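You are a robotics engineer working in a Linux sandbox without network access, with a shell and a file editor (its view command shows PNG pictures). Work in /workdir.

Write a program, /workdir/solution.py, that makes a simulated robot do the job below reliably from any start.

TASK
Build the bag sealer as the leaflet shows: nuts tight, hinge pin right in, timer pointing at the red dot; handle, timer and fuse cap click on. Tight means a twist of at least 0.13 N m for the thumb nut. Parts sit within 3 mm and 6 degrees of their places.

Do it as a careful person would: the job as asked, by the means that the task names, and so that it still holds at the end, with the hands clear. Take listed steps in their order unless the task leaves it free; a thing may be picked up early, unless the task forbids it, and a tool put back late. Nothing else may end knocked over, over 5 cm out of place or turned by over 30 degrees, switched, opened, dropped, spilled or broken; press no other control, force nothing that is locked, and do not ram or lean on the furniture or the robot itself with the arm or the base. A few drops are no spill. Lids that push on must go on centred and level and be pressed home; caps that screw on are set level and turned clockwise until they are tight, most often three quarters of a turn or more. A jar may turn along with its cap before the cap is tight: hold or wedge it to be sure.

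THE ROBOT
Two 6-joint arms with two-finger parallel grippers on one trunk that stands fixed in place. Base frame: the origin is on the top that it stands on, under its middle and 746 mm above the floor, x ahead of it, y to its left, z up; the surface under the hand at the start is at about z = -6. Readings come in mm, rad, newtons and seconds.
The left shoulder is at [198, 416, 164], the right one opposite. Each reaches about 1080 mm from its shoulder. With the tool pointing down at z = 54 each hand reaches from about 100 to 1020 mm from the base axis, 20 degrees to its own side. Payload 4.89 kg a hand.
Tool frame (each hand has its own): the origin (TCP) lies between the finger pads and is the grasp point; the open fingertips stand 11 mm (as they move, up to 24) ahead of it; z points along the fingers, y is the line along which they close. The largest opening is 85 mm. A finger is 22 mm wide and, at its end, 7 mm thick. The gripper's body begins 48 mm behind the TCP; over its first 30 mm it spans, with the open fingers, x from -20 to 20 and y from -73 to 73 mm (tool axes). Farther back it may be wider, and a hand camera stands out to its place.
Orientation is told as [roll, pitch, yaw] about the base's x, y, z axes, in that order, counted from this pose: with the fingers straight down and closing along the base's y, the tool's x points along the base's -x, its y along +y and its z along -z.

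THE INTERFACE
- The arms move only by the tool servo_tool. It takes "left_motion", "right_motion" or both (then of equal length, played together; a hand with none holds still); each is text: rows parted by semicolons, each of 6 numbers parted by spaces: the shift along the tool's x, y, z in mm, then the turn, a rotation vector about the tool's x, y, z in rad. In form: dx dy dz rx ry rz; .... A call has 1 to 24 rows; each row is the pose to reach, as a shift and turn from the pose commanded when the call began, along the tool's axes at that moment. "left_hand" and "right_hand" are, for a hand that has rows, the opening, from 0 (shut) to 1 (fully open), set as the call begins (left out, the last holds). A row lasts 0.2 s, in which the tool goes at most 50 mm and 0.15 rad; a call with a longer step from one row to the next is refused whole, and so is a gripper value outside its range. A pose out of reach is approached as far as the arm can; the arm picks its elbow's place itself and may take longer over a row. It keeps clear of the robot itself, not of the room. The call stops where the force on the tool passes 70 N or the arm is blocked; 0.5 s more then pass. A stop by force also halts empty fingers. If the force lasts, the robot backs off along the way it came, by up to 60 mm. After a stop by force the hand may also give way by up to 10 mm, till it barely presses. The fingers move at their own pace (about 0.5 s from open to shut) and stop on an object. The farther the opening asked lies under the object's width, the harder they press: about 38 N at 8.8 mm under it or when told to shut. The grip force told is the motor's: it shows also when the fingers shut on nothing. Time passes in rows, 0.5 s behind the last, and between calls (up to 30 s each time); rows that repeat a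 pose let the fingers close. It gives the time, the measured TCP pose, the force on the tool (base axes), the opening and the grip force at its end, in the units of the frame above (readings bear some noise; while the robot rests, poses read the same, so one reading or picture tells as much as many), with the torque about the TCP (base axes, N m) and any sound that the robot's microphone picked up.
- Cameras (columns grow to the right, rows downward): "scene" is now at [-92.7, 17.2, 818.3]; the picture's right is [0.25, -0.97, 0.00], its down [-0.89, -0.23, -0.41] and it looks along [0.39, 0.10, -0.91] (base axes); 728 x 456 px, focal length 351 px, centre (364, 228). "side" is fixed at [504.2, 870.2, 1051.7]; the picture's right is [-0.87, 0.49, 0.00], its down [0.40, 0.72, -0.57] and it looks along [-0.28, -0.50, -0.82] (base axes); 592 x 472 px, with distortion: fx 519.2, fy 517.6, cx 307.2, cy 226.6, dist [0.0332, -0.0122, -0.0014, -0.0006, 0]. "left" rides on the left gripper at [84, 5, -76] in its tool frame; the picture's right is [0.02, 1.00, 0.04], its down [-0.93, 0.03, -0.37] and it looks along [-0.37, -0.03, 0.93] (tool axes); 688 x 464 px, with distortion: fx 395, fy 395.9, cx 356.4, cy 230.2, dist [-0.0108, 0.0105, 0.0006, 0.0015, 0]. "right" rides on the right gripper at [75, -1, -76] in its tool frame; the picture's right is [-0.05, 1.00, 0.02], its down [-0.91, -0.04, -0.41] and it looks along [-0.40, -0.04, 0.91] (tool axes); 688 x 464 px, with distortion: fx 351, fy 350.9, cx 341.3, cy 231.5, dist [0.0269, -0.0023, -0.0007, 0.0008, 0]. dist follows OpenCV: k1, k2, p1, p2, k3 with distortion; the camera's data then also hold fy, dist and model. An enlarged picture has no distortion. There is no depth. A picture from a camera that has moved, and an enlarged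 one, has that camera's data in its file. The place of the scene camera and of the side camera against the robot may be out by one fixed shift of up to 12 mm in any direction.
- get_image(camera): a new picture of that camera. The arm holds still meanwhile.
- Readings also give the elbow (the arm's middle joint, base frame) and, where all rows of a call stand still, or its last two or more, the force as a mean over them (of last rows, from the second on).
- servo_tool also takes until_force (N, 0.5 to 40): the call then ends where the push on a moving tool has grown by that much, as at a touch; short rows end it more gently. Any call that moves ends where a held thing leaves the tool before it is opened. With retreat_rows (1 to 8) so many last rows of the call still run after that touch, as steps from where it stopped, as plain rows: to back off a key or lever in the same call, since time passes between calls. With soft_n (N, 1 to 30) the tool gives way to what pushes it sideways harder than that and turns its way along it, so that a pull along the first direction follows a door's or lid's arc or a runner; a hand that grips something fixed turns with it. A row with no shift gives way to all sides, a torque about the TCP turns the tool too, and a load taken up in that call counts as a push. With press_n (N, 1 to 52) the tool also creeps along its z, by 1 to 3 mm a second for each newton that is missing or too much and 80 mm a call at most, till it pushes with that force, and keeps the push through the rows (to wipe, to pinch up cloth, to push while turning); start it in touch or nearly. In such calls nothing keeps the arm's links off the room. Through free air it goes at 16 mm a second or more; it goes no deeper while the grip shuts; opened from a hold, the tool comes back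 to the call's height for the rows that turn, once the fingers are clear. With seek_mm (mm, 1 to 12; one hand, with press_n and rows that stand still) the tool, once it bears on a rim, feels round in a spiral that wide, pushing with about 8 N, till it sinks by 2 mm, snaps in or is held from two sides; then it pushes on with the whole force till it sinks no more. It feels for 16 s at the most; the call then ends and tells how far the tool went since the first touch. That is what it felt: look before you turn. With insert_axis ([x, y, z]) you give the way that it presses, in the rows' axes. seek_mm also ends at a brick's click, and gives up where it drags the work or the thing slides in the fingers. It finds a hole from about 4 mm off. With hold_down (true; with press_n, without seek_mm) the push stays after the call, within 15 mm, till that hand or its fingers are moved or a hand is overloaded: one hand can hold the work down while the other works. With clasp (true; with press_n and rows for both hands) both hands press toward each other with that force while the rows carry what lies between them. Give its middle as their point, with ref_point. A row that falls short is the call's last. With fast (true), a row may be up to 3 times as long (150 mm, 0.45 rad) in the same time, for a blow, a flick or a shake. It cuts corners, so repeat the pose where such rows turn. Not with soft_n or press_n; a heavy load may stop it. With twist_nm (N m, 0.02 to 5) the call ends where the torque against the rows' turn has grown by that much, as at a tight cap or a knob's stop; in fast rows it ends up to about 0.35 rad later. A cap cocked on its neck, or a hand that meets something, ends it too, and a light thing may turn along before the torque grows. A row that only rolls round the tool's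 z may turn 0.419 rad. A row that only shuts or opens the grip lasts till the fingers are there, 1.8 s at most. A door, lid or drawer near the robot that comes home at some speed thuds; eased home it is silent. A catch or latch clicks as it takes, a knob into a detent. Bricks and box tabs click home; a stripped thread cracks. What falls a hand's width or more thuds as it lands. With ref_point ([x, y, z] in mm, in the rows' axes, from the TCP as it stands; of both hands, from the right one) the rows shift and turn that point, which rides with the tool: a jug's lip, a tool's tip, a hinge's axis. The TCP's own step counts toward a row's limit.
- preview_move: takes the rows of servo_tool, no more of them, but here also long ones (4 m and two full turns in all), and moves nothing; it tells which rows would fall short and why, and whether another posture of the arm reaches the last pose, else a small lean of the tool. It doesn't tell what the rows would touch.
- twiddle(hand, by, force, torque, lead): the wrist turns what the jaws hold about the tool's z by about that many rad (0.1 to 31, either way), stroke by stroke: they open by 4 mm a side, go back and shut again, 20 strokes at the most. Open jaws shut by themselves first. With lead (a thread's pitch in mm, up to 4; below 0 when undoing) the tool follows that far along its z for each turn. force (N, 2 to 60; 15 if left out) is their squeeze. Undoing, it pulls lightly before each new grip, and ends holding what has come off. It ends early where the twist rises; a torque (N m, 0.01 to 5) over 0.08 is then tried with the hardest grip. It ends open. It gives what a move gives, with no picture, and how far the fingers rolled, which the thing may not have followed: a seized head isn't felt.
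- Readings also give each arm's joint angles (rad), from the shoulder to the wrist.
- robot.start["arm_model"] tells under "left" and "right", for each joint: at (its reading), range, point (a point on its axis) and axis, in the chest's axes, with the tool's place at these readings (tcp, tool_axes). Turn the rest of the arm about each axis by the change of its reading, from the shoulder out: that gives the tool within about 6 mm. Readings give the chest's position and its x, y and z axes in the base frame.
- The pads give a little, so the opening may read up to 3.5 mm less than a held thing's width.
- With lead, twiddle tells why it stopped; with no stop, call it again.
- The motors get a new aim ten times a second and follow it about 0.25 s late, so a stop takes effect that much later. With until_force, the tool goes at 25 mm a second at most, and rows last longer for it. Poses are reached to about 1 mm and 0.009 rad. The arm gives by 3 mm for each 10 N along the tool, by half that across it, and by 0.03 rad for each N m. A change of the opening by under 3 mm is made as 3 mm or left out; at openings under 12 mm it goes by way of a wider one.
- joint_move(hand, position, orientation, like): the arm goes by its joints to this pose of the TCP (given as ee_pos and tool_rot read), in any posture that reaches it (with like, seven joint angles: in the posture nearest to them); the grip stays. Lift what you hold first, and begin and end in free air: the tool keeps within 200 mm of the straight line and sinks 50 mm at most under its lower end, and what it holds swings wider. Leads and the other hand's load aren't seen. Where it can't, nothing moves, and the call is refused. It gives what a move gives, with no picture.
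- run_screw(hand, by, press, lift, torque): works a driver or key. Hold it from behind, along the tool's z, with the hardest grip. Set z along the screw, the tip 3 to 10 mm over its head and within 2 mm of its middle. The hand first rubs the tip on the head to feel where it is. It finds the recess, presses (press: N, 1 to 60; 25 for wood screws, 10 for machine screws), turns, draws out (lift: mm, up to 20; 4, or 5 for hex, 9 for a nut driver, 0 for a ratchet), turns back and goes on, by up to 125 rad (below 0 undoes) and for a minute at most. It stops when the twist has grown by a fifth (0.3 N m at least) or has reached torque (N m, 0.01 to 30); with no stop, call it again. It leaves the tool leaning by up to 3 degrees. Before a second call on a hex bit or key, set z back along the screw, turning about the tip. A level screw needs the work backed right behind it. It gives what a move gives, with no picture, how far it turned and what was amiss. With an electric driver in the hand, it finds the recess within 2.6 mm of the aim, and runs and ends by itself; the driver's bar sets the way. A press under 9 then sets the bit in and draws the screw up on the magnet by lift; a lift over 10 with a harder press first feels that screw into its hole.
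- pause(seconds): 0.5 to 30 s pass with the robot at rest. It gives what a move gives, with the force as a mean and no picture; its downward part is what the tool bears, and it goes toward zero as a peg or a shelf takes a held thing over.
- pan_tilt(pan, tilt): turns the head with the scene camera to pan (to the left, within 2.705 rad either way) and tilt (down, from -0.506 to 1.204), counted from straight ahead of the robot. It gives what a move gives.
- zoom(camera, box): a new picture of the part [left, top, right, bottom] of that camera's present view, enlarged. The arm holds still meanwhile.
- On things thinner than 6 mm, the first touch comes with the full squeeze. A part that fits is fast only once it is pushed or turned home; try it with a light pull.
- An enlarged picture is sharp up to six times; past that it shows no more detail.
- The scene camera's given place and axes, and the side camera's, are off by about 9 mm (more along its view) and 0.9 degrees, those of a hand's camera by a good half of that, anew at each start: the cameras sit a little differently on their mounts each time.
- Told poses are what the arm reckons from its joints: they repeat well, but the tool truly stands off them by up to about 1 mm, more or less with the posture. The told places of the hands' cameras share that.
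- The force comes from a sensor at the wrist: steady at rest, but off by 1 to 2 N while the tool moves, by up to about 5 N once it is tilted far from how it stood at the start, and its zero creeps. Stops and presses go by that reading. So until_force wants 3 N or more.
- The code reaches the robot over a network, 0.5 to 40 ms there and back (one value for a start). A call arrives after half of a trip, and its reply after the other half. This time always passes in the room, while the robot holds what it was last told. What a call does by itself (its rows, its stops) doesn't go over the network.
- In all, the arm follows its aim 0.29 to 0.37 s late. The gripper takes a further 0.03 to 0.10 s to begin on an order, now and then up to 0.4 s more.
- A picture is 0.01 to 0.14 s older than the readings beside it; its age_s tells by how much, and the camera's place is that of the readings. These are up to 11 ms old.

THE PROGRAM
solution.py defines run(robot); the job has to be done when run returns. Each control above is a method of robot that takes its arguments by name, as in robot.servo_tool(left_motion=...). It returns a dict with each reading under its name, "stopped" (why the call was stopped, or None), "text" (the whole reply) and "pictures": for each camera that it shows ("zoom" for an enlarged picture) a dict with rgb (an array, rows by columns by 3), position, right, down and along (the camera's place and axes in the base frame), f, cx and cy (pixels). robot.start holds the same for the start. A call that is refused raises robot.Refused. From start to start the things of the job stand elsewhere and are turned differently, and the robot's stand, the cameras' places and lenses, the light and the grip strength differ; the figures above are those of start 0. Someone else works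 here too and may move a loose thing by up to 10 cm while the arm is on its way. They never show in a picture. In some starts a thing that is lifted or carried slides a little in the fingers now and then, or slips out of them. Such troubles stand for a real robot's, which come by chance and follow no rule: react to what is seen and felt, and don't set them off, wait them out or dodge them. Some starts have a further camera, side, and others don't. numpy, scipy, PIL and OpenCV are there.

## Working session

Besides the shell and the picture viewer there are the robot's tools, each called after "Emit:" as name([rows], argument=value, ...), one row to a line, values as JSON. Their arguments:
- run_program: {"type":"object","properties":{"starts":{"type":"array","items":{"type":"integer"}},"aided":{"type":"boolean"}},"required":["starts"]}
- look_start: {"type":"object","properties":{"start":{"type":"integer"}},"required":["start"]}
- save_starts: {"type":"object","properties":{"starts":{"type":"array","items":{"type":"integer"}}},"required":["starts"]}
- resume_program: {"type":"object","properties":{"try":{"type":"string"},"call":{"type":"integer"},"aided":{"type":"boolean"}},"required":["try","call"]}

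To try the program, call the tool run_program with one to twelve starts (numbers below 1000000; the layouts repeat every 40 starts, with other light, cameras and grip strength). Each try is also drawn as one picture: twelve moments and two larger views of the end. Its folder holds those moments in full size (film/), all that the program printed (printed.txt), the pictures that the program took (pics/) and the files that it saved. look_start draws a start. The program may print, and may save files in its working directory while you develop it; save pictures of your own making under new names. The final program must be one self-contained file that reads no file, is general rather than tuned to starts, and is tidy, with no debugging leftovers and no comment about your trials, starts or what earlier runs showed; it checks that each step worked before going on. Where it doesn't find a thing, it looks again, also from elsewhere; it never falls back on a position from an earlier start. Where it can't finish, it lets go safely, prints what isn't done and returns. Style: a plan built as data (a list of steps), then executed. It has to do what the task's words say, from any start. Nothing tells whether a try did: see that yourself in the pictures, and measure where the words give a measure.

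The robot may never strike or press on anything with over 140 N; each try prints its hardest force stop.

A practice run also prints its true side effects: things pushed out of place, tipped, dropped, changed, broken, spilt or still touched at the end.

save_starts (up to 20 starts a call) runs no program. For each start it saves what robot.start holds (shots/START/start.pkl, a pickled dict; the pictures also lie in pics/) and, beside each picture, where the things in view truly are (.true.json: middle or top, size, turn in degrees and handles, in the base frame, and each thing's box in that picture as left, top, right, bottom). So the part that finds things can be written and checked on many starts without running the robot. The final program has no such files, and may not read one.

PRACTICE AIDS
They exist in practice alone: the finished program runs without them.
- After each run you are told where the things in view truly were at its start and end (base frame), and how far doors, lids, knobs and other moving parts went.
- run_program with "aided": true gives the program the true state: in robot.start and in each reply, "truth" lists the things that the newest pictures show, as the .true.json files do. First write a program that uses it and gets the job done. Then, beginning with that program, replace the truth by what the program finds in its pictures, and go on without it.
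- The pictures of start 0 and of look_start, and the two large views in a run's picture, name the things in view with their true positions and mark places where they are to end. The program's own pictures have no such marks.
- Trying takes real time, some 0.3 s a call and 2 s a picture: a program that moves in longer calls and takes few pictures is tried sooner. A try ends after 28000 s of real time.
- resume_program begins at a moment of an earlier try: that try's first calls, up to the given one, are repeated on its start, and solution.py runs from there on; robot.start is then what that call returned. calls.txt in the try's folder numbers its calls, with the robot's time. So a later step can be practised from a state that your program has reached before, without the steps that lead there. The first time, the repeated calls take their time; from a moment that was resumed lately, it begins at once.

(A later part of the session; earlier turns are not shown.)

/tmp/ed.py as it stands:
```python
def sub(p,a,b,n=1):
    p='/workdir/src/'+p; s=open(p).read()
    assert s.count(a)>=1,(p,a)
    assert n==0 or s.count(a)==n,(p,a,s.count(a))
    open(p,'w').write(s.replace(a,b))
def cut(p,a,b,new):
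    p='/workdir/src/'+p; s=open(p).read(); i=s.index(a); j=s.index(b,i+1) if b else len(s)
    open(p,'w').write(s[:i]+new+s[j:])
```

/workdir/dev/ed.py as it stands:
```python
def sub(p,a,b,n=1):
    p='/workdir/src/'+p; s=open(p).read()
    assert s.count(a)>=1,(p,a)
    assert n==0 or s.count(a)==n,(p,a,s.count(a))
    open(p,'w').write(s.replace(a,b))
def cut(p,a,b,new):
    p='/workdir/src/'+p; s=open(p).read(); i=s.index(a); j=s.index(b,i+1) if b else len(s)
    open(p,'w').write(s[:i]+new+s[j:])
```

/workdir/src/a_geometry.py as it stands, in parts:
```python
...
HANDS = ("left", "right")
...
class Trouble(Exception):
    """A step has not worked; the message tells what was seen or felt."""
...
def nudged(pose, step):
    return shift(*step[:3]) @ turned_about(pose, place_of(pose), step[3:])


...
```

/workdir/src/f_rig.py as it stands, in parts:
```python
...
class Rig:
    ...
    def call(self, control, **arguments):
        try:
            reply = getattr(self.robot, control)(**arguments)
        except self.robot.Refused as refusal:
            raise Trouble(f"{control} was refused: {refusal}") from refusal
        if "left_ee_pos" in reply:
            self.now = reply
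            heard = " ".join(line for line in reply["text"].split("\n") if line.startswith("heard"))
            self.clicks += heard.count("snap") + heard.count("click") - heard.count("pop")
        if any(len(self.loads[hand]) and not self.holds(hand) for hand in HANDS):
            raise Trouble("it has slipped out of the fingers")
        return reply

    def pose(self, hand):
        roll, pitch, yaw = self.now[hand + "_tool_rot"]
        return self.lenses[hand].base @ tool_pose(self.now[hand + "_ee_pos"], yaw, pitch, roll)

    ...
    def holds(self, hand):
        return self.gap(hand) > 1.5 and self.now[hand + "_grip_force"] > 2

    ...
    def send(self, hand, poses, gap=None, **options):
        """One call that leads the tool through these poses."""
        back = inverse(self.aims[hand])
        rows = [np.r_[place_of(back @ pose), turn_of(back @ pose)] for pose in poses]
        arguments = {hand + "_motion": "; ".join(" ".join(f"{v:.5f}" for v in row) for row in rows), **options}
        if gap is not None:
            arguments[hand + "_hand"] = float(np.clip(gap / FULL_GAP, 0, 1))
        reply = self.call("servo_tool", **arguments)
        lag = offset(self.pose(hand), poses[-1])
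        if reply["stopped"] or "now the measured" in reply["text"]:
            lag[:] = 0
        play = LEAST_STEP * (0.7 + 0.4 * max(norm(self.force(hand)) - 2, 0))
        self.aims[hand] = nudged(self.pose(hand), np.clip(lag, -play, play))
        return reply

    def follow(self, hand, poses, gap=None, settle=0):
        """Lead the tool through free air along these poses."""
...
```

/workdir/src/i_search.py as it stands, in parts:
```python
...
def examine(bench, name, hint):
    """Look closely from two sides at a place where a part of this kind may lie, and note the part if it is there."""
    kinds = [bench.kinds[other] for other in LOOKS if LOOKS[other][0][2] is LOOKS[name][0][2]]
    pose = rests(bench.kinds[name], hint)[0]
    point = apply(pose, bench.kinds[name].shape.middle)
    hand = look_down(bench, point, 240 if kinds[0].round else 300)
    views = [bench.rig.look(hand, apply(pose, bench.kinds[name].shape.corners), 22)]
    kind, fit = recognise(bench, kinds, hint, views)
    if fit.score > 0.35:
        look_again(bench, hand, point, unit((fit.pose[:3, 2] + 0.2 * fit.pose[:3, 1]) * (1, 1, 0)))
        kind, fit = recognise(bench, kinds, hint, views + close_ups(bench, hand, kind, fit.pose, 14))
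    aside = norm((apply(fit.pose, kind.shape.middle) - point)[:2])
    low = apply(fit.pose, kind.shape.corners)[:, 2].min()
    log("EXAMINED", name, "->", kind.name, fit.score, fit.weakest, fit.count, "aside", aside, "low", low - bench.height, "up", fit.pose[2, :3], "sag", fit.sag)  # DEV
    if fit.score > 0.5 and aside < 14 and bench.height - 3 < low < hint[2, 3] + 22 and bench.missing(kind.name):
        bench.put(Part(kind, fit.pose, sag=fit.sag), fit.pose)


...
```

```bash
cd /workdir/dev; python3 - <<'E'
from ed import *
sub('f_rig.py','''        if any(len(self.loads[hand]) and not self.holds(hand) for hand in HANDS):
            raise Trouble("it has slipped out of the fingers")
''','')
sub('f_rig.py','''        self.aims[hand] = nudged(self.pose(hand), np.clip(lag, -play, play))
''','''        self.aims[hand] = nudged(self.pose(hand), np.clip(lag, -play, play))
        if any(len(self.loads[side]) and not self.holds(side) for side in HANDS):
            raise Trouble("it has slipped out of the fingers")
''')
E
cd ..; for r in 3 24 11; do grep "^=======" runs/013_start$r/log.txt | awk '{printf "%s:%d/%d ", $3, $(NF-4), $NF}'; echo; done; grep -h "^EXAMINED" runs/013_*/log.txt | sed -E 's/EXAMINED //; s/[a-z-]+ ([a-z]+) -> [a-z-]+ /\1>/; s/ +/ /g' | sort -k1,1 -k2,2n | awk '{c[$1]++; if(c[$1]<=3||$2<0.6) print}' | cut -c1-110
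```

```text
insulating:237/1119 heating:298/1233 non-stick:369/1369 clamp:464/1597 clamp:523/1704 thumb:573/1805 thumb:824/2652 thumb:1069/3140 thumb:1322/3654 ceramic:1568/4168 fuse:1646/4348 timer:1707/4482 pressure:1763/4592 hinge:1833/4685 arm:1893/4766 
insulating:254/1142 heating:305/1239 non-stick:348/1318 clamp:445/1543 clamp:503/1654 thumb:549/1744 thumb:783/2536 thumb:1028/3015 thumb:1245/3515 ceramic:1462/3990 fuse:1534/4151 timer:1586/4261 pressure:1652/4384 hinge:1706/4460 arm:1764/4542 
insulating:347/1228 heating:400/1326 non-stick:464/1442 clamp:561/1659 clamp:617/1771 thumb:679/1887 thumb:901/2555 thumb:1098/2957 thumb:1290/3350 ceramic:1495/3757 fuse:1604/3955 timer:1657/4043 pressure:1721/4156 hinge:1826/4303 arm:1908/4405 
arm>arm 0.575 0.443 1954 aside 6.282 low -0.152 up [ 0.04 -1. 0.07] sag 0.0
arm>arm 0.666 0.503 1774 aside 5.877 low 0.293 up [-0. -0. 1.] sag 0.0
arm>arm 0.675 0.432 2085 aside 4.091 low -0.064 up [ 0.04 1. -0. ] sag 0.0
bar>bar 0.718 0.683 1087 aside 3.715 low 16.491 up [0. 0. 1.] sag 0.0
bar>bar 0.734 0.72 1138 aside 2.558 low 17.033 up [ 0. -0. 1.] sag 0.0
bar>bar 0.758 0.675 1097 aside 3.643 low 16.265 up [0. 0. 1.] sag 0.0
cap>cap 0.696 0.604 315 aside 3.393 low 0.117 up [-1. -0. 0.] sag 0.0
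cap>cap 0.704 0.623 215 aside 1.22 low 8.475 up [ 0. -0. 1.] sag 0.0
cap>cap 0.704 0.638 268 aside 3.602 low 8.428 up [ 0. -0. 1.] sag 0.0
cover>cover 0.614 0.543 2812 aside 1.033 low 15.099 up [ 0. -0. 1.] sag -0.763
cover>cover 0.656 0.387 2829 aside 0.56 low 15.164 up [0. 0. 1.] sag -0.766
cover>cover 0.662 0.508 3053 aside 0.691 low 15.67 up [ 0. -0. 1.] sag -0.757
fuse>fuse 0.065 0.064 110 aside 8.819 low 15.631 up [0. 0. 1.] sag 0.0
fuse>fuse 0.27 0.245 110 aside 3.904 low 1.267 up [-0.12 -0. 0.99] sag 0.0
fuse>fuse 0.417 0.13 218 aside 6.573 low 1.135 up [-0. 0. 1.] sag 0.0
handle>handle 0.58 0.478 550 aside 0.467 low 8.141 up [-0. 0. 1.] sag 0.0
handle>handle 0.759 0.718 542 aside 1.539 low 9.445 up [ 0. -0. 1.] sag 0.0
handle>handle 0.762 0.708 729 aside 6.679 low -0.492 up [-0. 0. -1.] sag 0.0
knob>knob 0.168 0.028 177 aside 8.027 low 19.273 up [-1. 0. -0.] sag 0.0
knob>knob 0.197 0.134 156 aside 4.367 low 61.799 up [-1. 0. -0.] sag 0.0
knob>knob 0.221 0.031 140 aside 2.372 low 0.393 up [-1. 0. 0.] sag 0.0
knob>knob 0.221 0.038 158 aside 1.447 low 0.555 up [-1. -0. -0.] sag 0.0
knob>knob 0.223 0.046 155 aside 3.872 low 1.154 up [-1. 0. 0.] sag 0.0
knob>knob 0.224 0.032 311 aside 2.869 low -0.023 up [-1. 0. -0.09] sag 0.0
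knob>knob 0.228 0.17 136 aside 4.361 low 61.919 up [-1. -0. -0.] sag 0.0
knob>knob 0.239 0.037 139 aside 2.075 low 1.097 up [-1. 0. 0.] sag 0.0
knob>knob 0.241 0.099 355 aside 6.538 low 65.795 up [0.94 0.33 0. ] sag 0.0
knob>knob 0.243 0.062 98 aside 3.733 low 14.29 up [-1. -0. 0.] sag 0.0
knob>knob 0.253 0.074 98 aside 2.326 low 13.504 up [-1. -0. 0.] sag 0.0
knob>knob 0.254 0.03 354 aside 3.328 low 11.914 up [-1. 0. -0.] sag 0.0
knob>knob 0.254 0.045 114 aside 1.835 low 16.602 up [-1. -0. 0.] sag 0.0
knob>knob 0.261 0.054 82 aside 1.4 low -1.847 up [-1. -0. 0.] sag 0.0
knob>knob 0.269 0.152 108 aside 6.941 low 56.015 up [-1. 0. 0.] sag 0.0
knob>knob 0.271 0.071 87 aside 3.761 low 9.292 up [-1. -0. 0.] sag 0.0
knob>knob 0.302 0.067 174 aside 0.371 low 6.822 up [-1. -0. 0.] sag 0.0
knob>knob 0.318 0.048 88 aside 2.111 low 1.418 up [-1. -0. 0.] sag 0.0
knob>knob 0.335 0.246 302 aside 3.644 low 4.832 up [-0. 0. 1.] sag 0.0
knob>knob 0.336 0.265 302 aside 3.63 low 5.084 up [ 0. -0. 1.] sag 0.0
knob>knob 0.346 0.069 82 aside 4.387 low 2.158 up [-1. 0. 0.] sag 0.0
knob>knob 0.349 0.243 303 aside 3.639 low 5.657 up [-0. -0. 1.] sag 0.0
knob>knob 0.35 0.259 301 aside 3.597 low 4.659 up [-0. 0. 1.] sag 0.0
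knob>knob 0.38 0.234 309 aside 3.649 low 2.557 up [ 0.19 -0.02 0.98] sag 0.0
knob>knob 0.383 0.126 323 aside 2.705 low 56.404 up [-1. -0. -0.] sag 0.0
knob>knob 0.401 0.013 354 aside 5.904 low 1.289 up [-0.99 -0. 0.15] sag 0.0
knob>knob 0.401 0.244 352 aside 4.159 low 2.046 up [-0.1 0.22 -0.97] sag 0.0
knob>knob 0.42 0.239 312 aside 7.608 low 2.286 up [ 0.24 -0.03 0.97] sag 0.0
knob>knob 0.429 0.233 312 aside 6.773 low 2.802 up [ 0.25 -0.04 0.97] sag 0.0
nut>nut 0.573 0.509 237 aside 1.629 low 7.967 up [-0. -0. 1.] sag 0.0
nut>nut 0.592 0.561 237 aside 1.317 low 8.102 up [-0. -0. 1.] sag 0.0
nut>nut 0.599 0.474 236 aside 2.528 low -0.566 up [ 0. -0. 1.] sag 0.0
pin>pin 0.725 0.513 361 aside 0.388 low 8.253 up [-1. 0. 0.02] sag 0.0
pin>pin 0.729 0.513 353 aside 1.731 low 10.013 up [-1. 0. 0.] sag 0.0
pin>pin 0.729 0.585 346 aside 0.521 low 9.618 up [-1. 0. 0.01] sag 0.0
strip>bar 0.701 0.661 1105 aside 1.77 low 16.727 up [0. 0. 1.] sag 0.0
strip>bar 0.737 0.557 1105 aside 5.801 low 15.333 up [0. 0. 1.] sag 0.0
strip>bar 0.739 0.648 1118 aside 1.932 low 15.342 up [0. 0. 1.] sag 0.0
strip>strip 0.618 0.562 1379 aside 1.499 low 15.717 up [-0. 0. 1.] sag 0.0
strip>strip 0.645 0.573 1600 aside 1.525 low 17.219 up [-0. 0. 1.] sag 0.0
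strip>strip 0.663 0.657 1541 aside 1.389 low 16.089 up [0. 0. 1.] sag 0.0
```

```bash
cd /workdir && ls && wc -l src/* && cat dev/mk.sh dev/lg.sh dev/ed.py && cat dev/x_full.py dev/dbg.py
```

```text
__pycache__
dev
old
pics
runs
shots
solution.py
src
start0
   133 src/a_geometry.py
   123 src/b_shapes.py
   209 src/c_views.py
    70 src/d_parts.py
   132 src/e_arms.py
   326 src/f_rig.py
   187 src/g_bench.py
   134 src/h_calibrate.py
    52 src/i_measure.py
   230 src/i_search.py
   237 src/j_grasp.py
   164 src/k_fit.py
   123 src/l_secure.py
   114 src/y_plan.py
  2234 total
#!/bin/bash
# usage: mk.sh tailfile   (dev build)
cd /workdir; (for f in src/[a-y]_*.py; do cat $f; echo; echo; done; cat dev/dbg.py; for f in "$@"; do cat dev/$f; done) > solution.py; python3 -m py_compile solution.py
#!/bin/bash
# usage: lg.sh rundir from-regex to-regex  -> compact log
awk -v a="$2" -v b="$3" '$0~a{p=1;print;next} p&&b!=""&&$0~b{p=0} p' /workdir/runs/$1/log.txt | grep -v "^   pic " | sed -E 's/stopped in row ([0-9]+) \((left|right) hand\): the force on the tool changed by as much as was asked; the commanded pose now lies on the row.s line, as far along as the tool got/STOP\1/; s/ T=\[[^]]*\]//; s/servo //; s/^ +//' | cut -c1-${W:-260}
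def sub(p,a,b,n=1):
    p='/workdir/src/'+p; s=open(p).read()
    assert s.count(a)>=1,(p,a)
    assert n==0 or s.count(a)==n,(p,a,s.count(a))
    open(p,'w').write(s.replace(a,b))
def cut(p,a,b,new):
    p='/workdir/src/'+p; s=open(p).read(); i=s.index(a); j=s.index(b,i+1) if b else len(s)
    open(p,'w').write(s[:i]+new+s[j:])
_G={}; _B=[]
_co=carry_out
def carry_out(bench,step):
    TAG[0]=step.name; log('=======',PLAN.index(step),step.name,'t',bench.rig.now['time_s'],'call',_N[0],'real',round(_time.time()-_T0))
    _snap(bench,PLAN.index(step))
    return _co(bench,step)
def _snap(bench,i):
    r=bench.rig
    _G.setdefault('snaps',{})[i]=dict(call=_N[0],body=bench.body.copy(),height=bench.height,scale=bench.scale,boards=bench.boards,lost=dict(bench.lost),parts=[(p.kind.name,p.local.copy(),p.carrier,p.sag) for p in bench.parts],
        lenses={h:dict(vars(l)) for h,l in r.lenses.items()},mounts=r.mounts,aims=dict(r.aims),table=r.table,leaflet=r.leaflet,now={k:v for k,v in r.now.items() if k not in('pictures','arm_model','truth')})
    _pickle.dump(dict(meta=_META,**_G),open('meta.pkl','wb'))
_run=run
def run(robot):
    try: _run(robot)
    except Exception:
        import traceback; print(traceback.format_exc()[-900:])
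    finally: _dump(truth=robot.start.get('truth'),**_G)

# ---- DEV ONLY
import pickle as _pickle, time as _time, builtins as _bi
_META=[]; _RIG=[None]; TAG=['']; _N=[0]; _LOG=open('log.txt','w'); _T0=_time.time()
np.set_printoptions(precision=2,suppress=True,linewidth=170)
def log(*a):
    _bi.print(*[(round(float(x),3) if isinstance(x,(float,np.floating)) else x) for x in a],file=_LOG); _LOG.flush()
def print(*a):
    _bi.print(*a); log('PRINT',*a)
_call0=Rig.call
def _call(self,control,**a):
    _RIG[0]=self
    try: r=_call0(self,control,**a)
    except Exception as e:
        log('   REFUSED',control,str(e)[:200]); raise
    _N[0]+=1
    if r.get('truth'): self.truth=r['truth']
    if control in('get_image','zoom'):
        h=a['camera']
        _META.append(dict(tag=TAG[0],cam=h,call=_N[0],now={k:v for k,v in self.now.items() if k not in('pictures','text','arm_model','truth')},truth=r.get('truth'),error=self.lenses[h].error.copy() if h in self.lenses else None,base=getattr(self.lenses.get(h),'base',np.eye(4)).copy()))
        log(f"   pic {len(_META)-1} {h} {a.get('box','')}")
    else:
        hs=[h for h in HANDS if h+'_motion' in a or a.get('hand')==h]
        extra=[l for l in r['text'].split('\n') if not l.startswith(('left_','right_','time_s','chest','head','stops so far')) and 'joints allow' not in l]
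        log(f"   #{_N[0]} t={r.get('time_s')} {control[:5]}",*[f"{k.split('_')[-1] if 'hand' in k else k}={round(v*(85 if k.endswith('_hand') else 1),2) if isinstance(v,float) else v}" for k,v in a.items() if 'motion' not in k],*[f"{h[0]} n={a.get(h+'_motion','').count(';')+1} p={r[h+'_ee_pos']} r={r[h+'_tool_rot']} F={r[h+'_contact_force']} T={r[h+'_ft_torque']} gap={r[h+'_finger_gap']}/{r[h+'_grip_force']}".replace(', ',',') for h in hs],' | '.join(extra))
    return r
Rig.call=_call
def _dump(**k):
    log('real time',_time.time()-_T0,'cpu',_time.process_time())
    _pickle.dump(dict(meta=_META,**k),open('meta.pkl','wb'))
```

```bash
cd /workdir && cat src/a_geometry.py src/b_shapes.py src/c_views.py
```

```text
"""Builds the bag sealer of the leaflet with two arms and their hand cameras.

Parts are found by colour, then placed exactly by fitting edge models to the pictures.
Lengths are in mm, angles in rad; a pose is a 4 x 4 matrix in the base frame.
"""
import itertools
from contextlib import suppress
from dataclasses import dataclass, field
from functools import cached_property, lru_cache, partial

import cv2
import numpy as np
from scipy import ndimage
from scipy.optimize import least_squares
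from scipy.spatial import ConvexHull
from scipy.spatial.transform import Rotation

PI = np.pi
EX, EY, EZ = np.eye(3)
HANDS = ("left", "right")
OTHER = {"left": "right", "right": "left"}


class Trouble(Exception):
    """A step has not worked; the message tells what was seen or felt."""


# ---------------------------------------------------------------- geometry

def unit(v):
    v = np.asarray(v, float)
    return v / np.maximum(np.linalg.norm(v, axis=-1, keepdims=True), 1e-9)


def norm(v):
    return np.linalg.norm(v, axis=-1)


def wrap(angle, period=2 * PI):
    return (angle + period / 2) % period - period / 2


def shift(x=0.0, y=0.0, z=0.0):
    pose = np.eye(4)
    pose[:3, 3] = x, y, z
    return pose


def turn(vector):
    pose = np.eye(4)
    pose[:3, :3] = cv2.Rodrigues(np.asarray(vector, float))[0]
    return pose


def level(place, yaw=0.0):
    return shift(*place) @ turn(yaw * EZ)


def frame(place, x_axis, z_axis):
    """The pose with this z axis whose x axis is as near to x_axis as can be."""
    z = unit(z_axis)
    y = unit(np.cross(z, x_axis))
    pose = shift(*place)
    pose[:3, :3] = np.c_[np.cross(y, z), y, z]
    return pose


def inverse(pose):
    back = np.eye(4)
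    back[:3, :3] = pose[:3, :3].T
    back[:3, 3] = -pose[:3, :3].T @ pose[:3, 3]
    return back


def apply(pose, points):
    return np.asarray(points, float) @ pose[:3, :3].T + pose[:3, 3]


def place_of(pose):
    return pose[:3, 3].copy()


def yaw_of(pose):
    return float(np.arctan2(pose[1, 0], pose[0, 0]))


def turn_of(pose):
    return Rotation.from_matrix(pose[:3, :3]).as_rotvec()


def heading(yaw):
    return np.array([np.cos(yaw), np.sin(yaw), 0.0])


def turned_about(pose, point, vector):
    return shift(*point) @ turn(vector) @ shift(*-np.asarray(point)) @ pose


def offset(pose, goal):
    """The shift and the turn, in base axes, that lead from the pose to the goal."""
    return np.r_[place_of(goal) - place_of(pose), turn_of(goal @ inverse(pose))]


def nudged(pose, step):
    return shift(*step[:3]) @ turned_about(pose, place_of(pose), step[3:])


def raised(pose, height):
    return shift(z=height) @ pose


def resized(pose, scale):
    return shift(*(scale - 1) * place_of(pose)) @ pose


def angle_between(a, b):
    return float(np.arccos(np.clip(unit(a) @ unit(b), -1, 1)))


def lean(pose):
    return angle_between(pose[:3, 2], -EZ)


def swung(pose, point, way, new_way):
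    """The pose turned about the point by the least that makes the one direction the other."""
    return turned_about(pose, point, unit(np.cross(way, new_way)) * angle_between(way, new_way))


DOWN = np.diag([-1.0, 1.0, -1.0, 1.0])


def tool_pose(place, yaw=0.0, pitch=0.0, roll=0.0):
    return level(place, yaw) @ turn(pitch * EY) @ turn(roll * EX) @ DOWN
# ---------------------------------------------------------------- shapes

def circle(centre, axis, radius, count):
    """Points on a circle, and the directions from its centre to them."""
    u = unit(np.cross(axis, EX if abs(axis[0]) < 0.9 else EY))
    angle = (np.arange(count) + 0.5) * 2 * PI / count
    out = np.outer(np.cos(angle), u) + np.outer(np.sin(angle), np.cross(axis, u))
    return centre + radius * out, out


def hidden(solids, eye, points, slack=0.25):
    """Which points lie behind one of the convex solids, seen from the eye."""
    gone = np.zeros(len(points), bool)
    rays = points - eye
    for planes in solids:
        start = planes[:, :3] @ eye + planes[:, 3] + slack
        rate = rays @ planes[:, :3].T
        rate[np.abs(rate) < 1e-9] = 1e-9
        cross = -start / rate
        enter = np.where(rate < 0, cross, 0.0).max(1)
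        leave = np.where(rate > 0, cross, 1.0).min(1)
        gone |= enter < leave
    return gone


def sagged(points, sag):
    """The points of a limp part that hangs down by sag at 67 mm to both sides of its middle."""
    x = points[:, 0]
    reach = np.maximum(np.abs(x) - 8, 0) / 59
    return points - np.c_[np.sign(x) * 0.01 * sag ** 2 * reach ** 2, 0 * x, sag * reach ** 1.5]


class Shape:
    """Edges and convex solids of a thing, in its own frame."""

    def __init__(self, limp=False):
        self.lines, self.rings, self.cones = [], [], []
        self.solids, self.corners, self.limp = [], [], limp

    def solid(self, points):
        self.corners += list(points)
        self.solids.append(np.unique(np.round(ConvexHull(points).equations, 5), axis=0))
        return self

    def outline(self, points, closed=True):
        points = np.array(points, float)
        pairs = list(zip(points, np.roll(points, -1, 0)))
        self.lines += pairs if closed else pairs[:-1]
        return self

    def rectangle(self, xs, ys, z):
        return self.outline([(xs[i], ys[j], z) for i, j in ((0, 0), (1, 0), (1, 1), (0, 1))])

    def prism(self, xs, section):
        """A convex section (y, z) drawn out along x."""
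        ends = [np.array([(x, y, z) for y, z in section], float) for x in xs]
        self.outline(ends[0]).outline(ends[1])
        self.lines += list(zip(*ends))
        return self.solid(np.vstack(ends))

    def box(self, xs, ys, zs):
        return self.prism(xs, [(ys[i], zs[j]) for i, j in ((0, 0), (1, 0), (1, 1), (0, 1))])

    def ring(self, centre, radius, axis=EZ):
        self.rings.append((np.array(centre, float), axis, radius))
        return self

    def lathe(self, x, y, profile):
        """A convex profile (radius, z) turned about an upright axis."""
        rims = [(np.array([x, y, z], float), radius) for radius, z in profile]
        for centre, radius in rims:
            self.ring(centre, radius)
        self.cones += [low + high for low, high in zip(rims, rims[1:])]
        return self.solid(np.vstack([circle(c, EZ, r, 16)[0] for c, r in rims]))

    def scaled(self, k):
        shape = Shape(self.limp)
        shape.lines = [(k * a, k * b) for a, b in self.lines]
        shape.rings = [(k * centre, axis, k * radius) for centre, axis, radius in self.rings]
        shape.cones = [tuple(k * value for value in cone) for cone in self.cones]
        shape.solids = [planes * (1, 1, 1, k) for planes in self.solids]
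        shape.corners = k * np.array(self.corners)
        return shape

    @cached_property
    def middle(self):
        return (np.min(self.corners, 0) + np.max(self.corners, 0)) / 2

    @cached_property
    def radius(self):
        return norm(self.corners - self.middle).max()

    def distance(self, points):
        """About how far the points, given in the shape's frame, are outside its solids."""
        return np.min([(points @ planes[:, :3].T + planes[:, 3]).max(-1) for planes in self.solids], 0)

    def balls(self):
        """A row of balls (x, y, z, radius) that covers the shape."""
        size = np.ptp(self.corners, axis=0)
        way = np.eye(3)[size.argmax()] * max(size.max() - np.median(size), 0) / 2
        radius = max(norm(np.sort(size)[:2]) / 2, 8) + 2
        return np.linspace([*self.middle - way, radius], [*self.middle + way, radius], int(size.max() / radius) + 1)

    def edges(self, eye, spacing):
        """Points on all edges and outlines as seen from the eye, and their directions."""
        lines = list(self.lines)
        for low, r0, high, r1 in self.cones:
            away = (eye - low)[:2]
            lean = (r0 + (r1 - r0) * (eye[2] - low[2]) / (high[2] - low[2])) / max(norm(away), 1e-6)
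            if abs(lean) < 1:
                for side in (-1, 1):
                    out = heading(np.arctan2(away[1], away[0]) + side * np.arccos(lean))
                    lines.append((low + r0 * out, high + r1 * out))
        points, ways = [], []
        for a, b in lines:
            count = int(round(norm(b - a) / spacing))
            points.append(a + np.outer((np.arange(count) + 0.5) / max(count, 1), b - a))
            ways.append(np.tile(unit(b - a), (count, 1)))
        for centre, axis, radius in self.rings:
            rim, out = circle(centre, axis, radius, max(10, int(2 * PI * radius / spacing)))
            points.append(rim)
            ways.append(np.cross(axis, out))
        return np.vstack(points), np.vstack(ways)
# ---------------------------------------------------------------- pictures

def tip_depth(gap):
    """How far the fingertips stand ahead of the TCP at this opening."""
    return 24.3 - 57.0 * (1 - np.sqrt(1 - ((gap / 2 - 5.6) / 57.0) ** 2))


def finger_boxes(gap):
    """The ranges in the tool's x, y and z that the fingers fill at this opening."""
    tip = tip_depth(gap)
    return [np.array([(-half, half), sorted((side * (gap / 2 + inner), side * (gap / 2 + outer))), (tip - top, tip - low)])
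            for side in (-1, 1)
            for half, inner, outer, top, low in ((11, 0, 7.2, 38, 0), (8, 6, 14, 38, 9), (20, 1, 32, 75, 38))]


def finger_shape(gap, margin):
    shape = Shape()
    for box in finger_boxes(gap):
        shape.solid(list(itertools.product(*box + (-margin, margin))))
    return shape


def behind_ball(rays, lengths, centre, radius):
    along = rays @ centre
    return (along > -radius) & (along < lengths + radius) & (centre @ centre - along ** 2 < radius ** 2)


def in_sight(eye, points, blinds, balls=()):
    """Which points are hidden from the eye neither by a blind (shape, pose) nor by a ball."""
    rays, lengths = unit(points - eye), norm(points - eye)
    seen = np.ones(len(points), bool)
    for ball in balls:
        seen &= ~behind_ball(rays, lengths, ball[:3] - eye, ball[3])
    for shape, pose in blinds:
        near = seen & behind_ball(rays, lengths, apply(pose, shape.middle) - eye, shape.radius)
        if near.any():
            back = inverse(pose)
            seen[near] = ~hidden(shape.solids, apply(back, eye), apply(back, points[near]))
    return seen


def sample(image, pixels):
    """The image's colours at these (column, row) places, in an array of the same layout."""
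    flat = pixels.reshape(-1, 2).astype(np.float32)
    count = len(flat)
    grid = np.resize(flat, (count // 512 + 1, 512, 2))
    seen = cv2.remap(image, grid, None, cv2.INTER_LINEAR, borderMode=cv2.BORDER_REPLICATE)
    return seen.reshape(-1, *image.shape[2:])[:count].reshape(*pixels.shape[:-1], *image.shape[2:])


class Lens:
    """A camera's pinhole data, and the corrections of its told place: at its arm's base and at its own seat."""

    def __init__(self, picture):
        self.focal = np.array([picture["f"], picture.get("fy", picture["f"])], float)
        self.centre = np.array([picture["cx"], picture["cy"]], float)
        self.size = np.array(picture["rgb"].shape[1::-1])
        self.base, self.error = np.eye(4), np.eye(4)


def told_pose(picture):
    pose = shift(*picture["position"])
    left, _, right = np.linalg.svd(np.c_[picture["right"], picture["down"], picture["along"]])
    pose[:3, :3] = left @ right
    return pose


class View:
    """One picture, free of distortion, with its camera and the things that block its sight."""

    def __init__(self, picture, lens, blinds=(), balls=()):
        own = Lens(picture)
        self.focal, self.centre, self.size = own.focal, own.centre - 0.5, own.size
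        self.told, self.blinds = told_pose(picture), list(blinds)
        self.pose = lens.base @ self.told @ lens.error
        self.balls = balls
        self.rgb = np.ascontiguousarray(picture["rgb"])
        if "dist" in picture:
            matrix = np.diag([*self.focal, 1.0])
            matrix[:2, 2] = self.centre
            maps = cv2.initUndistortRectifyMap(matrix, np.array(picture["dist"], float), None, matrix,
                                               tuple(self.size), cv2.CV_32FC1)
            self.rgb = cv2.remap(self.rgb, *maps, cv2.INTER_CUBIC, borderMode=cv2.BORDER_REPLICATE)
        self.blurred = {}

    @property
    def eye(self):
        return place_of(self.pose)

    def tones(self, blur):
        """The colours, smoothed over about so many pixels."""
        blur = 0.7 * 2 ** max(0, round(float(np.log2(blur / 0.7))))
        if blur not in self.blurred:
            self.blurred[blur] = cv2.GaussianBlur(self.rgb.astype(np.float32), (0, 0), blur)
        return self.blurred[blur]

    def project(self, points):
        local = apply(inverse(self.pose), points)
        return self.centre + self.focal * local[..., :2] / np.maximum(local[..., 2:], 1.0)

    def inside(self, points, margin=3):
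        pixels = self.project(points)
        return ((pixels >= margin) & (pixels <= self.size - 1 - margin)).all(-1)

    def sees(self, points, blinds=()):
        seen = self.inside(points)
        seen[seen] = in_sight(self.eye, points[seen], self.blinds + list(blinds), self.balls)
        return seen

    def on_level(self, pixels, z):
        """Where the rays through these pixels meet the height z."""
        flat = (np.asarray(pixels, float) - self.centre) / self.focal
        rays = np.concatenate([flat, np.ones_like(flat[..., :1])], -1) @ self.pose[:3, :3].T
        return self.eye + rays * (z - self.eye[2]) / rays[..., 2:]

    def grain(self, point):
        """The size of a pixel at this point."""
        return norm(point - self.eye) / self.focal[0]


# ---------------------------------------------------------------- edge fitting

def find_marks(view, shape, fit, reach, spacing, blinds):
    """Points on the model's edges that are in sight, each with the three strongest picture edges near it.

    An edge is told by the normal of the plane through it and the eye, and by its strength from 0 to 1.
    """
    eye, own_eye = view.eye, apply(inverse(fit.pose), view.eye)
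    local, ways = shape.edges(own_eye, spacing)
    points = apply(fit.pose, sagged(local, fit.sag))
    seen = view.sees(points, blinds) & ~hidden(shape.solids, own_eye, local)
    if seen.sum() < 4:
        return None
    local, points = local[seen], points[seen]
    ways = unit(apply(fit.pose, sagged(local + ways[seen], fit.sag)) - points)
    grain = view.grain(points.mean(0))
    step = max(0.7 * grain, reach / 12)
    offsets = np.arange(-np.ceil(reach / step) - 2, np.ceil(reach / step) + 3) * step
    across = unit(np.cross(points - eye, ways))
    along = np.array([-1, 0, 1])[:, None, None, None] * min(1.5 * step, 0.6) * ways[:, None]
    lines = points[:, None] + offsets[:, None] * across[:, None]
    colours = sample(view.tones(0.8 * step / grain), view.project(lines + along)).mean(0)
    slope = norm(colours[:, 2:] - colours[:, :-2])
    before, here, after = slope[:, :-2], slope[:, 1:-1], slope[:, 2:]
    contrast = here / (np.sqrt(norm(colours[:, 2:-2]) + 30))
    peaks = np.where((here > before) & (here >= after), contrast, 0.0)
    best = np.argsort(-peaks, 1)[:, :3]
    fine = 0.5 * (before - after) / np.minimum(before - 2 * here + after, -1e-6)
    where = np.take_along_axis(offsets[2:-2] + np.clip(fine, -0.5, 0.5) * step, best, 1)
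    peaks = np.take_along_axis(peaks, best, 1)
    strength = peaks ** 3 / (peaks ** 3 + 0.6 ** 3) * np.sqrt(peaks / np.maximum(peaks[:, :1], 1e-6))
    hits = points[:, None] + where[..., None] * across[:, None]
    normals = unit(np.cross(hits - eye, ways[:, None]))
    return local, normals, strength, np.tile(eye, (len(local), 1)), np.full((len(local), 1), grain)


FREE_MARKS = 60      # marks on one edge err alike, so all together count as about so many at most


@dataclass
class Fit:
    pose: np.ndarray
    score: float = 0.0      # the share of the model's edges that the pictures show
    count: int = 0          # the edge points in sight
    sag: float = 0.0        # by how much the ends of a limp part hang lower than its middle
    weakest: float = 0.0    # the score of the edges that fix the least certain direction


def fit_edges(shape, pose, views, slack, reaches=(4, 2, 1, 0.5), spacing=1.5, blinds=(), axes=np.eye(3), sag=0.0):
    """Move the model till its edges lie on those of the pictures.

    slack is how far it may be expected to shift along and to turn about the given axes (0: not at all).
    """
    slack = np.r_[slack, 4.0 * shape.limp]
    free, moved, fit = slack > 0, np.zeros(7), Fit(pose, sag=sag)
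    for reach in reaches:
        found = [find_marks(view, shape, fit, max(reach, 1.5 * view.grain(place_of(pose))), spacing, blinds) for view in views]
        found = [marks for marks in found if marks]
        if not found:
            return Fit(pose)
        local, normals, strength, eyes, grain = (np.concatenate(column) for column in zip(*found))
        droop = (normals @ fit.pose[:3, 2] * (sagged(local, 1.0) - local)[:, 2:])[..., None]
        for width in (0.7, 0.5, 0.35, 0.25, 0.25):
            points, pivot = apply(fit.pose, sagged(local, fit.sag)), apply(fit.pose, shape.middle)
            miss = np.einsum("nkj,nj->nk", normals, points - eyes)
            sigma = np.maximum(width * reach, 0.6 * grain)
            belief = strength * np.exp(-0.5 * (miss / sigma) ** 2)
            belief /= belief.sum(1, keepdims=True) + 0.15
            weights = (belief / (1 + belief.sum() / FREE_MARKS) / (2 * sigma) ** 2).ravel()
            rows = np.c_[normals @ axes, np.cross((points - pivot)[:, None], normals) @ axes, droop].reshape(-1, 7)[:, free]
            step = np.zeros(7)
            step[free] = -np.linalg.solve((rows.T * weights) @ rows + np.diag(slack[free] ** -2),
                                          (rows.T * weights) @ miss.ravel() + moved[free] / slack[free] ** 2)
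            moved += step
            fit.pose = shift(*axes @ step[:3]) @ turned_about(fit.pose, pivot, axes @ step[3:6])
            fit.sag += step[6]
        support = (strength * np.exp(-0.5 * (miss / np.maximum(sigma, 0.3)) ** 2)).max(1)
        facing = (normals[:, 0] @ fit.pose[:3, :3]) ** 4 + 1e-6
        fit.score, fit.count, fit.weakest = support.mean(), len(support), (support @ facing / facing.sum(0)).min()
    return fit


def merit(fit):
    """How well the pictures bear a fit out; of two that are borne out alike, the one that explains more is better."""
    return fit.score * fit.count ** 0.3


def best_fit(fits):
    return max(fits, key=merit)
```

```bash
cd /workdir && cat src/d_parts.py src/e_arms.py
```

```text
# ---------------------------------------------------------------- the sealer and its parts
# All sizes are those of a 300 mm body; the pictures tell by how much the real set is smaller or larger.

DECK = 58.0
STUDS = [(-24 + x, 20 + y) for x, y in ((-70, -25), (70, 25), (70, -25), (-70, 25))]


def body_shape(rough):
    """The body; its rounded outer edges serve only for a rough fit."""
    shape = Shape().solid([(i * x, j * y, z) for x, y, z in ((150, 62, 0), (150, 62, 55.5), (147.5, 59.5, DECK))
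                           for i in (-1, 1) for j in (-1, 1)])
    if rough:
        shape.rectangle((-149, 149), (-61.2, 61.2), 57).rectangle((-149.7, 149.7), (-61.8, 61.8), 1)
    shape.rectangle((-125.65, 77.65), (11.33, 28.67), DECK)
    for x, y in STUDS:
        shape.lathe(x, y, [(2.5, DECK), (2.5, 73.2), (1.5, 75)])
    for side in (-1, 1):
        shape.lathe(side * 110 - 24, 20, [(6, DECK), (6, 63)]).lathe(side * 110 - 24, 20, [(2, 63), (2, 68), (1.2, 70)])
        cheek = ((10.5, DECK), (16.5, DECK), (16.5, 103), (13.5, 103), (10.5, 97.7))
        shape.prism((105, 144), [(20 + side * y, z) for y, z in cheek]).ring((125, 20 + side * 16.5, 87), 3.7, EY)
    shape.box((105, 119), (9.5, 30.5), (DECK, 75.8)).box((136.3, 140.3), (9.5, 30.5), (DECK, 90.7))
    shape.lathe(-24, -39, [(3, DECK), (3, 68.2), (2.2, 70.2)]).ring((-44, -39, 58.6), 3.5)
    shape.lathe(31, -44, [(5, DECK), (5, 61.2), (3, 63.3)])
    return shape.lathe(-127, -44, [(6.9, DECK), (6.9, 75)]).ring((-127, -44, 75), 3.6)


BODY, ROUGH_BODY = body_shape(False), body_shape(True)


def strip_shape():
    shape = Shape().box((-103.5, 103.5), (-2.8, 2.8), (0.3, 0.9))
    for x in (-110, 110):
        shape.lathe(x, 0, [(6.85, 0.3), (6.8, 4.7)]).ring((x, 0, 4.9), 2.55)
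    return shape


def cover_shape():
    shape = Shape(limp=True).box((-98, 98), (-33, 33), (0, 0.6)).box((-98, 98), (-10.5, 10.5), (0.6, 7))
    for x, y in itertools.product((-70, 70), (-25, 25)):
        shape.ring((x, y, 0.6), 2.95)
    return shape


def clamp_shape():
    shape = Shape().box((-94.9, 94.9), (-6.9, 6.9), (0, 6))
    for x, z in itertools.product((-70, 70), (0, 6)):
        shape.ring((x, 0, z), 3.1)
    return shape


def arm_shape():
    shape = Shape().box((-140.5, 140.5), (-9.9, 9.9), (10.1, 31.8)).box((-110, 69), (-4.6, 4.6), (0.2, 10.1))
    shape.lathe(-111.5, 0, [(3.4, 31.8), (3.4, 41.8), (2.2, 44)])
    return shape.ring((128.5, -9.9, 21), 3.5, EY).ring((128.5, 9.9, 21), 3.5, EY)


SHAPES = {
    "insulating bar": Shape().box((-100, 100), (-6.8, 6.8), (0.3, 11.7)),
    "heating strip": strip_shape(),
    "non-stick cover": cover_shape(),
    "clamp strip": clamp_shape(),
    "pressure arm": arm_shape(),
    "thumb nut": Shape().lathe(0, 0, [(8.75, 0.1), (8.75, 11.9)]).ring((0, 0, 11.9), 2.9).ring((0, 0, 0.1), 2.9),
    "ceramic fuse": Shape().lathe(0, 0, [(3.05, 0.2), (3.05, 6.4), (3.05, 25.6), (3.05, 31.8)]),
    "timer knob": Shape().lathe(0, 0, [(12.9, 0.2), (12.85, 16.4)]).ring((0, 0, 0.2), 3.4),
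    "fuse cap": Shape().lathe(0, 0, [(10.35, 0.2), (10.35, 22.5)]).ring((0, 0, 0.2), 7.6),
    "hinge pin": Shape().lathe(0, 0, [(1.65, 0), (3, 3.1), (3, 38)]).lathe(0, 0, [(7, 38), (7, 51.6)]),
    "arm handle": Shape().lathe(0, 0, [(10.95, 0.2), (10.95, 12.3)]).ring((0, 0, 0.2), 4.3)
                         .lathe(0, 0, [(10.95, 12.3), (17.95, 16.8), (17.95, 26.8), (13, 31.9)]),
}
# ---------------------------------------------------------------- the arms and the room

ARM_FOOT = np.array([60.0, -420.0, 164.0])      # the right arm's; the left arm is its mirror image
MIRROR = np.diag([1.0, -1.0, 1.0, 1.0])
UPPER_ARM, FOREARM, SIDESTEP, WRIST, HAND = 425.0, 392.0, 134.0, 100.0, 242.0
JOINT_LOW = np.array([-2.9, -1.2, 0.3, -1.0, 0.35, -2.98])
JOINT_HIGH = np.array([2.9, 1.8, 2.75, 4.5, 2.8, 2.98])
MAST = np.array([(0, 0, 30, 58), (0, 0, 95, 45), (60, 0, 105, 32)]
                + [(20 - 0.25 * z, 0, z, 26) for z in range(130, 700, 35)], float)


def mirrored(hand, pose):
    return pose if hand == "right" else MIRROR @ pose @ MIRROR


def joints_for(hand, pose):
    """The six joint angles, elbow up, that give this tool pose; None where it is out of reach."""
    pose = mirrored(hand, pose)
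    ahead = pose[:3, 2]
    wrist = place_of(pose) - HAND * ahead - ARM_FOOT
    if norm(wrist[:2]) < SIDESTEP + 30:
        return None
    swing = np.arctan2(wrist[1], wrist[0]) - np.arcsin(SIDESTEP / norm(wrist[:2]))
    out, side = heading(swing), heading(swing + PI / 2)
    link = unit(np.cross(ahead, side))
    far, high = (wrist - WRIST * link) @ out, (wrist - WRIST * link)[2]
    bend = (far ** 2 + high ** 2 - UPPER_ARM ** 2 - FOREARM ** 2) / (2 * UPPER_ARM * FOREARM)
    elbow = np.arccos(np.clip(bend, -1, 1))
    lift = np.arctan2(far, high) - np.arctan2(FOREARM * np.sin(elbow), UPPER_ARM + FOREARM * bend)
    joints = np.array([swing, lift, elbow, lift + elbow + np.arctan2(link[2], link @ out), np.arccos(ahead @ side),
                       np.arctan2(-np.cross(ahead, link) @ pose[:3, 0], -link @ pose[:3, 0])])
    return joints if ((joints > JOINT_LOW) & (joints < JOINT_HIGH)).all() else None


def arm_chain(joints):
    """The right arm at these joint angles: its links as (from, to, radius), and its tool pose."""
    swing, lift, bend, nod, tilt, roll = joints
    out, side = heading(swing), heading(swing + PI / 2)
    elbow = ARM_FOOT + UPPER_ARM * (np.sin(lift) * out + np.cos(lift) * EZ)
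    knuckle = elbow + FOREARM * (np.sin(lift + bend) * out + np.cos(lift + bend) * EZ)
    link = np.cos(nod - lift - bend) * out + np.sin(nod - lift - bend) * EZ
    wrist = knuckle + SIDESTEP * side + WRIST * link
    ahead = np.cos(tilt) * side + np.sin(tilt) * np.cross(side, link)
    links = [(ARM_FOOT - 140 * EZ, ARM_FOOT + 15 * EZ, 72), (ARM_FOOT, ARM_FOOT + 155 * side, 66),
             (ARM_FOOT + 138 * side, elbow + 138 * side, 50), (elbow + 155 * side, elbow, 68),
             (elbow + 7 * side, knuckle + 7 * side, 44), (knuckle - 12 * side, knuckle + SIDESTEP * side, 48),
             (wrist - 118 * link, wrist, 48), (wrist - 18 * ahead, wrist + 150 * ahead, 46)]
    return links, frame(wrist + HAND * ahead, -np.cos(roll) * link - np.sin(roll) * np.cross(ahead, link), ahead)


def pose_for(hand, joints):
    return mirrored(hand, arm_chain(joints)[1])


NO_BALLS = np.zeros((0, 4))
LINK_BALLS = (4, 4, 9, 4, 9, 4, 3, 5)
TRUNK_BALLS = sum(LINK_BALLS[:3])
HAND_BALLS = sum(LINK_BALLS[:6])


def arm_balls(hand, joints, extras):
    """Balls (x, y, z, radius) that cover the arm, and the extras that are given in the tool's frame."""
    links, tool = arm_chain(joints)
    balls = np.vstack([np.linspace([*a, r], [*b, r], n) for (a, b, r), n in zip(links, LINK_BALLS)])
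    if hand == "left":
        balls[:, 1] *= -1
    return np.vstack([balls, np.c_[apply(mirrored(hand, tool), extras[:, :3]), extras[:, 3]]])


def ball_gap(these, those):
    return (norm(these[:, None, :3] - those[:, :3]) - these[:, None, 3] - those[:, 3]).min()


def solid_gap(balls, planes, pose):
    local = apply(inverse(pose), balls[:, :3])
    return ((local @ planes[:, :3].T + planes[:, 3]).max(1) - balls[:, 3]).min()


TABLE_DEPTH, TABLE_WIDTH = 800.0, 1400.0
LEAFLET = Shape().outline([(0, -210, 5), (0, 210, 5), (170, 210, 263), (170, -210, 263)])
LEAFLET_STAND = Shape().solid([(x, y, z) for y in (-215, 215) for x, z in ((-4, 0), (170, 268), (195, 268), (195, 0))])


def plan_grid(xs, ys, step, z):
    x, y = np.meshgrid(np.arange(*xs, step), np.arange(*ys, step), indexing="ij")
    return np.stack([x, y, np.full(x.shape, float(z))], -1)


def warmth(colours):
    return np.log((colours[..., 0] + 8) / (colours[..., 2] + 8))


def find_table(view):
    """The table's pose, with its origin in the middle of the edge at the back wall."""
    step = 8.0
    grid = plan_grid((-480, 1120), (-1200, 1200), step, -5)
    seen = view.sees(grid).astype(np.float32)
    warm = warmth(sample(view.tones(1), view.project(grid))).astype(np.float32)
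    middle = (np.abs(grid[..., 0] - 300) < 300) & (np.abs(grid[..., 1]) < 500)
    around = (np.abs(grid[..., 0] - 330) > 560) | (np.abs(grid[..., 1]) > 900)
    divide = np.mean([np.median(warm[(seen > 0) & where]) for where in (middle, around)])
    best = (-np.inf, None)
    for yaw in np.radians(np.arange(-26, 26.5, 1.0)):
        pose = level((320, 0, -5), yaw)
        local = plan_grid((-640, 640), (-1040, 1040), step, 0)
        cells = (apply(pose, local) - grid[0, 0])[..., 1::-1] / step
        tone, valid = sample(warm, cells), sample(seen, cells)
        size = int(TABLE_DEPTH / step), int(TABLE_WIDTH / step)
        wood = np.clip(tone - divide, -0.15, 0.15) * valid
        score = 0.25 * np.prod(size) * ndimage.uniform_filter(wood, size, mode="constant")
        for axis in (0, 1):
            rise = np.clip(np.roll(tone, -2, axis) - np.roll(tone, 2, axis), -0.5, 0.5)
            rise *= np.roll(valid, -2, axis) * np.roll(valid, 2, axis)
            rise = ndimage.uniform_filter1d(rise, size[1 - axis], 1 - axis, mode="constant") * size[1 - axis]
            score = score + np.roll(rise, size[axis] // 2, axis) - np.roll(rise, -(size[axis] // 2), axis)
        score[(np.abs(local[..., 0]) > 200) | (np.abs(local[..., 1]) > 300)] = 0
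        cell = np.unravel_index(score.argmax(), score.shape)
        if score[cell] > best[0]:
            best = score[cell], pose @ shift(*local[cell]) @ shift(TABLE_DEPTH / 2)
    return best[1]


def find_leaflet(view, table):
    """The leaflet's pose, with its origin in the middle of its lower edge: a pale sheet on the wood."""
    rim = [((x, y, 5 + 1.52 * x), (0, np.sign(y), 0)) for y in (-210, 210) for x in range(0, 60, 4)]
    rim += [((0, y, 5), (-0.6, 0, -0.8)) for y in range(-200, 201, 10)]
    points, outward = np.array(rim, float).transpose(1, 0, 2)
    poses = [table @ level((x, y, 0), yaw) for x in range(-270, -130, 5) for y in range(-200, 201, 8)
             for yaw in np.radians(np.arange(-7.5, 8, 1.5))]
    pairs = np.array([[apply(pose, points + side * outward) for side in (-5, 7)] for pose in poses])
    pale = np.log(sample(view.tones(0.7), view.project(pairs))[..., 2] + 8)
    return poses[int(np.clip(pale[:, 0] - pale[:, 1], -0.3, 0.8).sum(1).argmax())]
```

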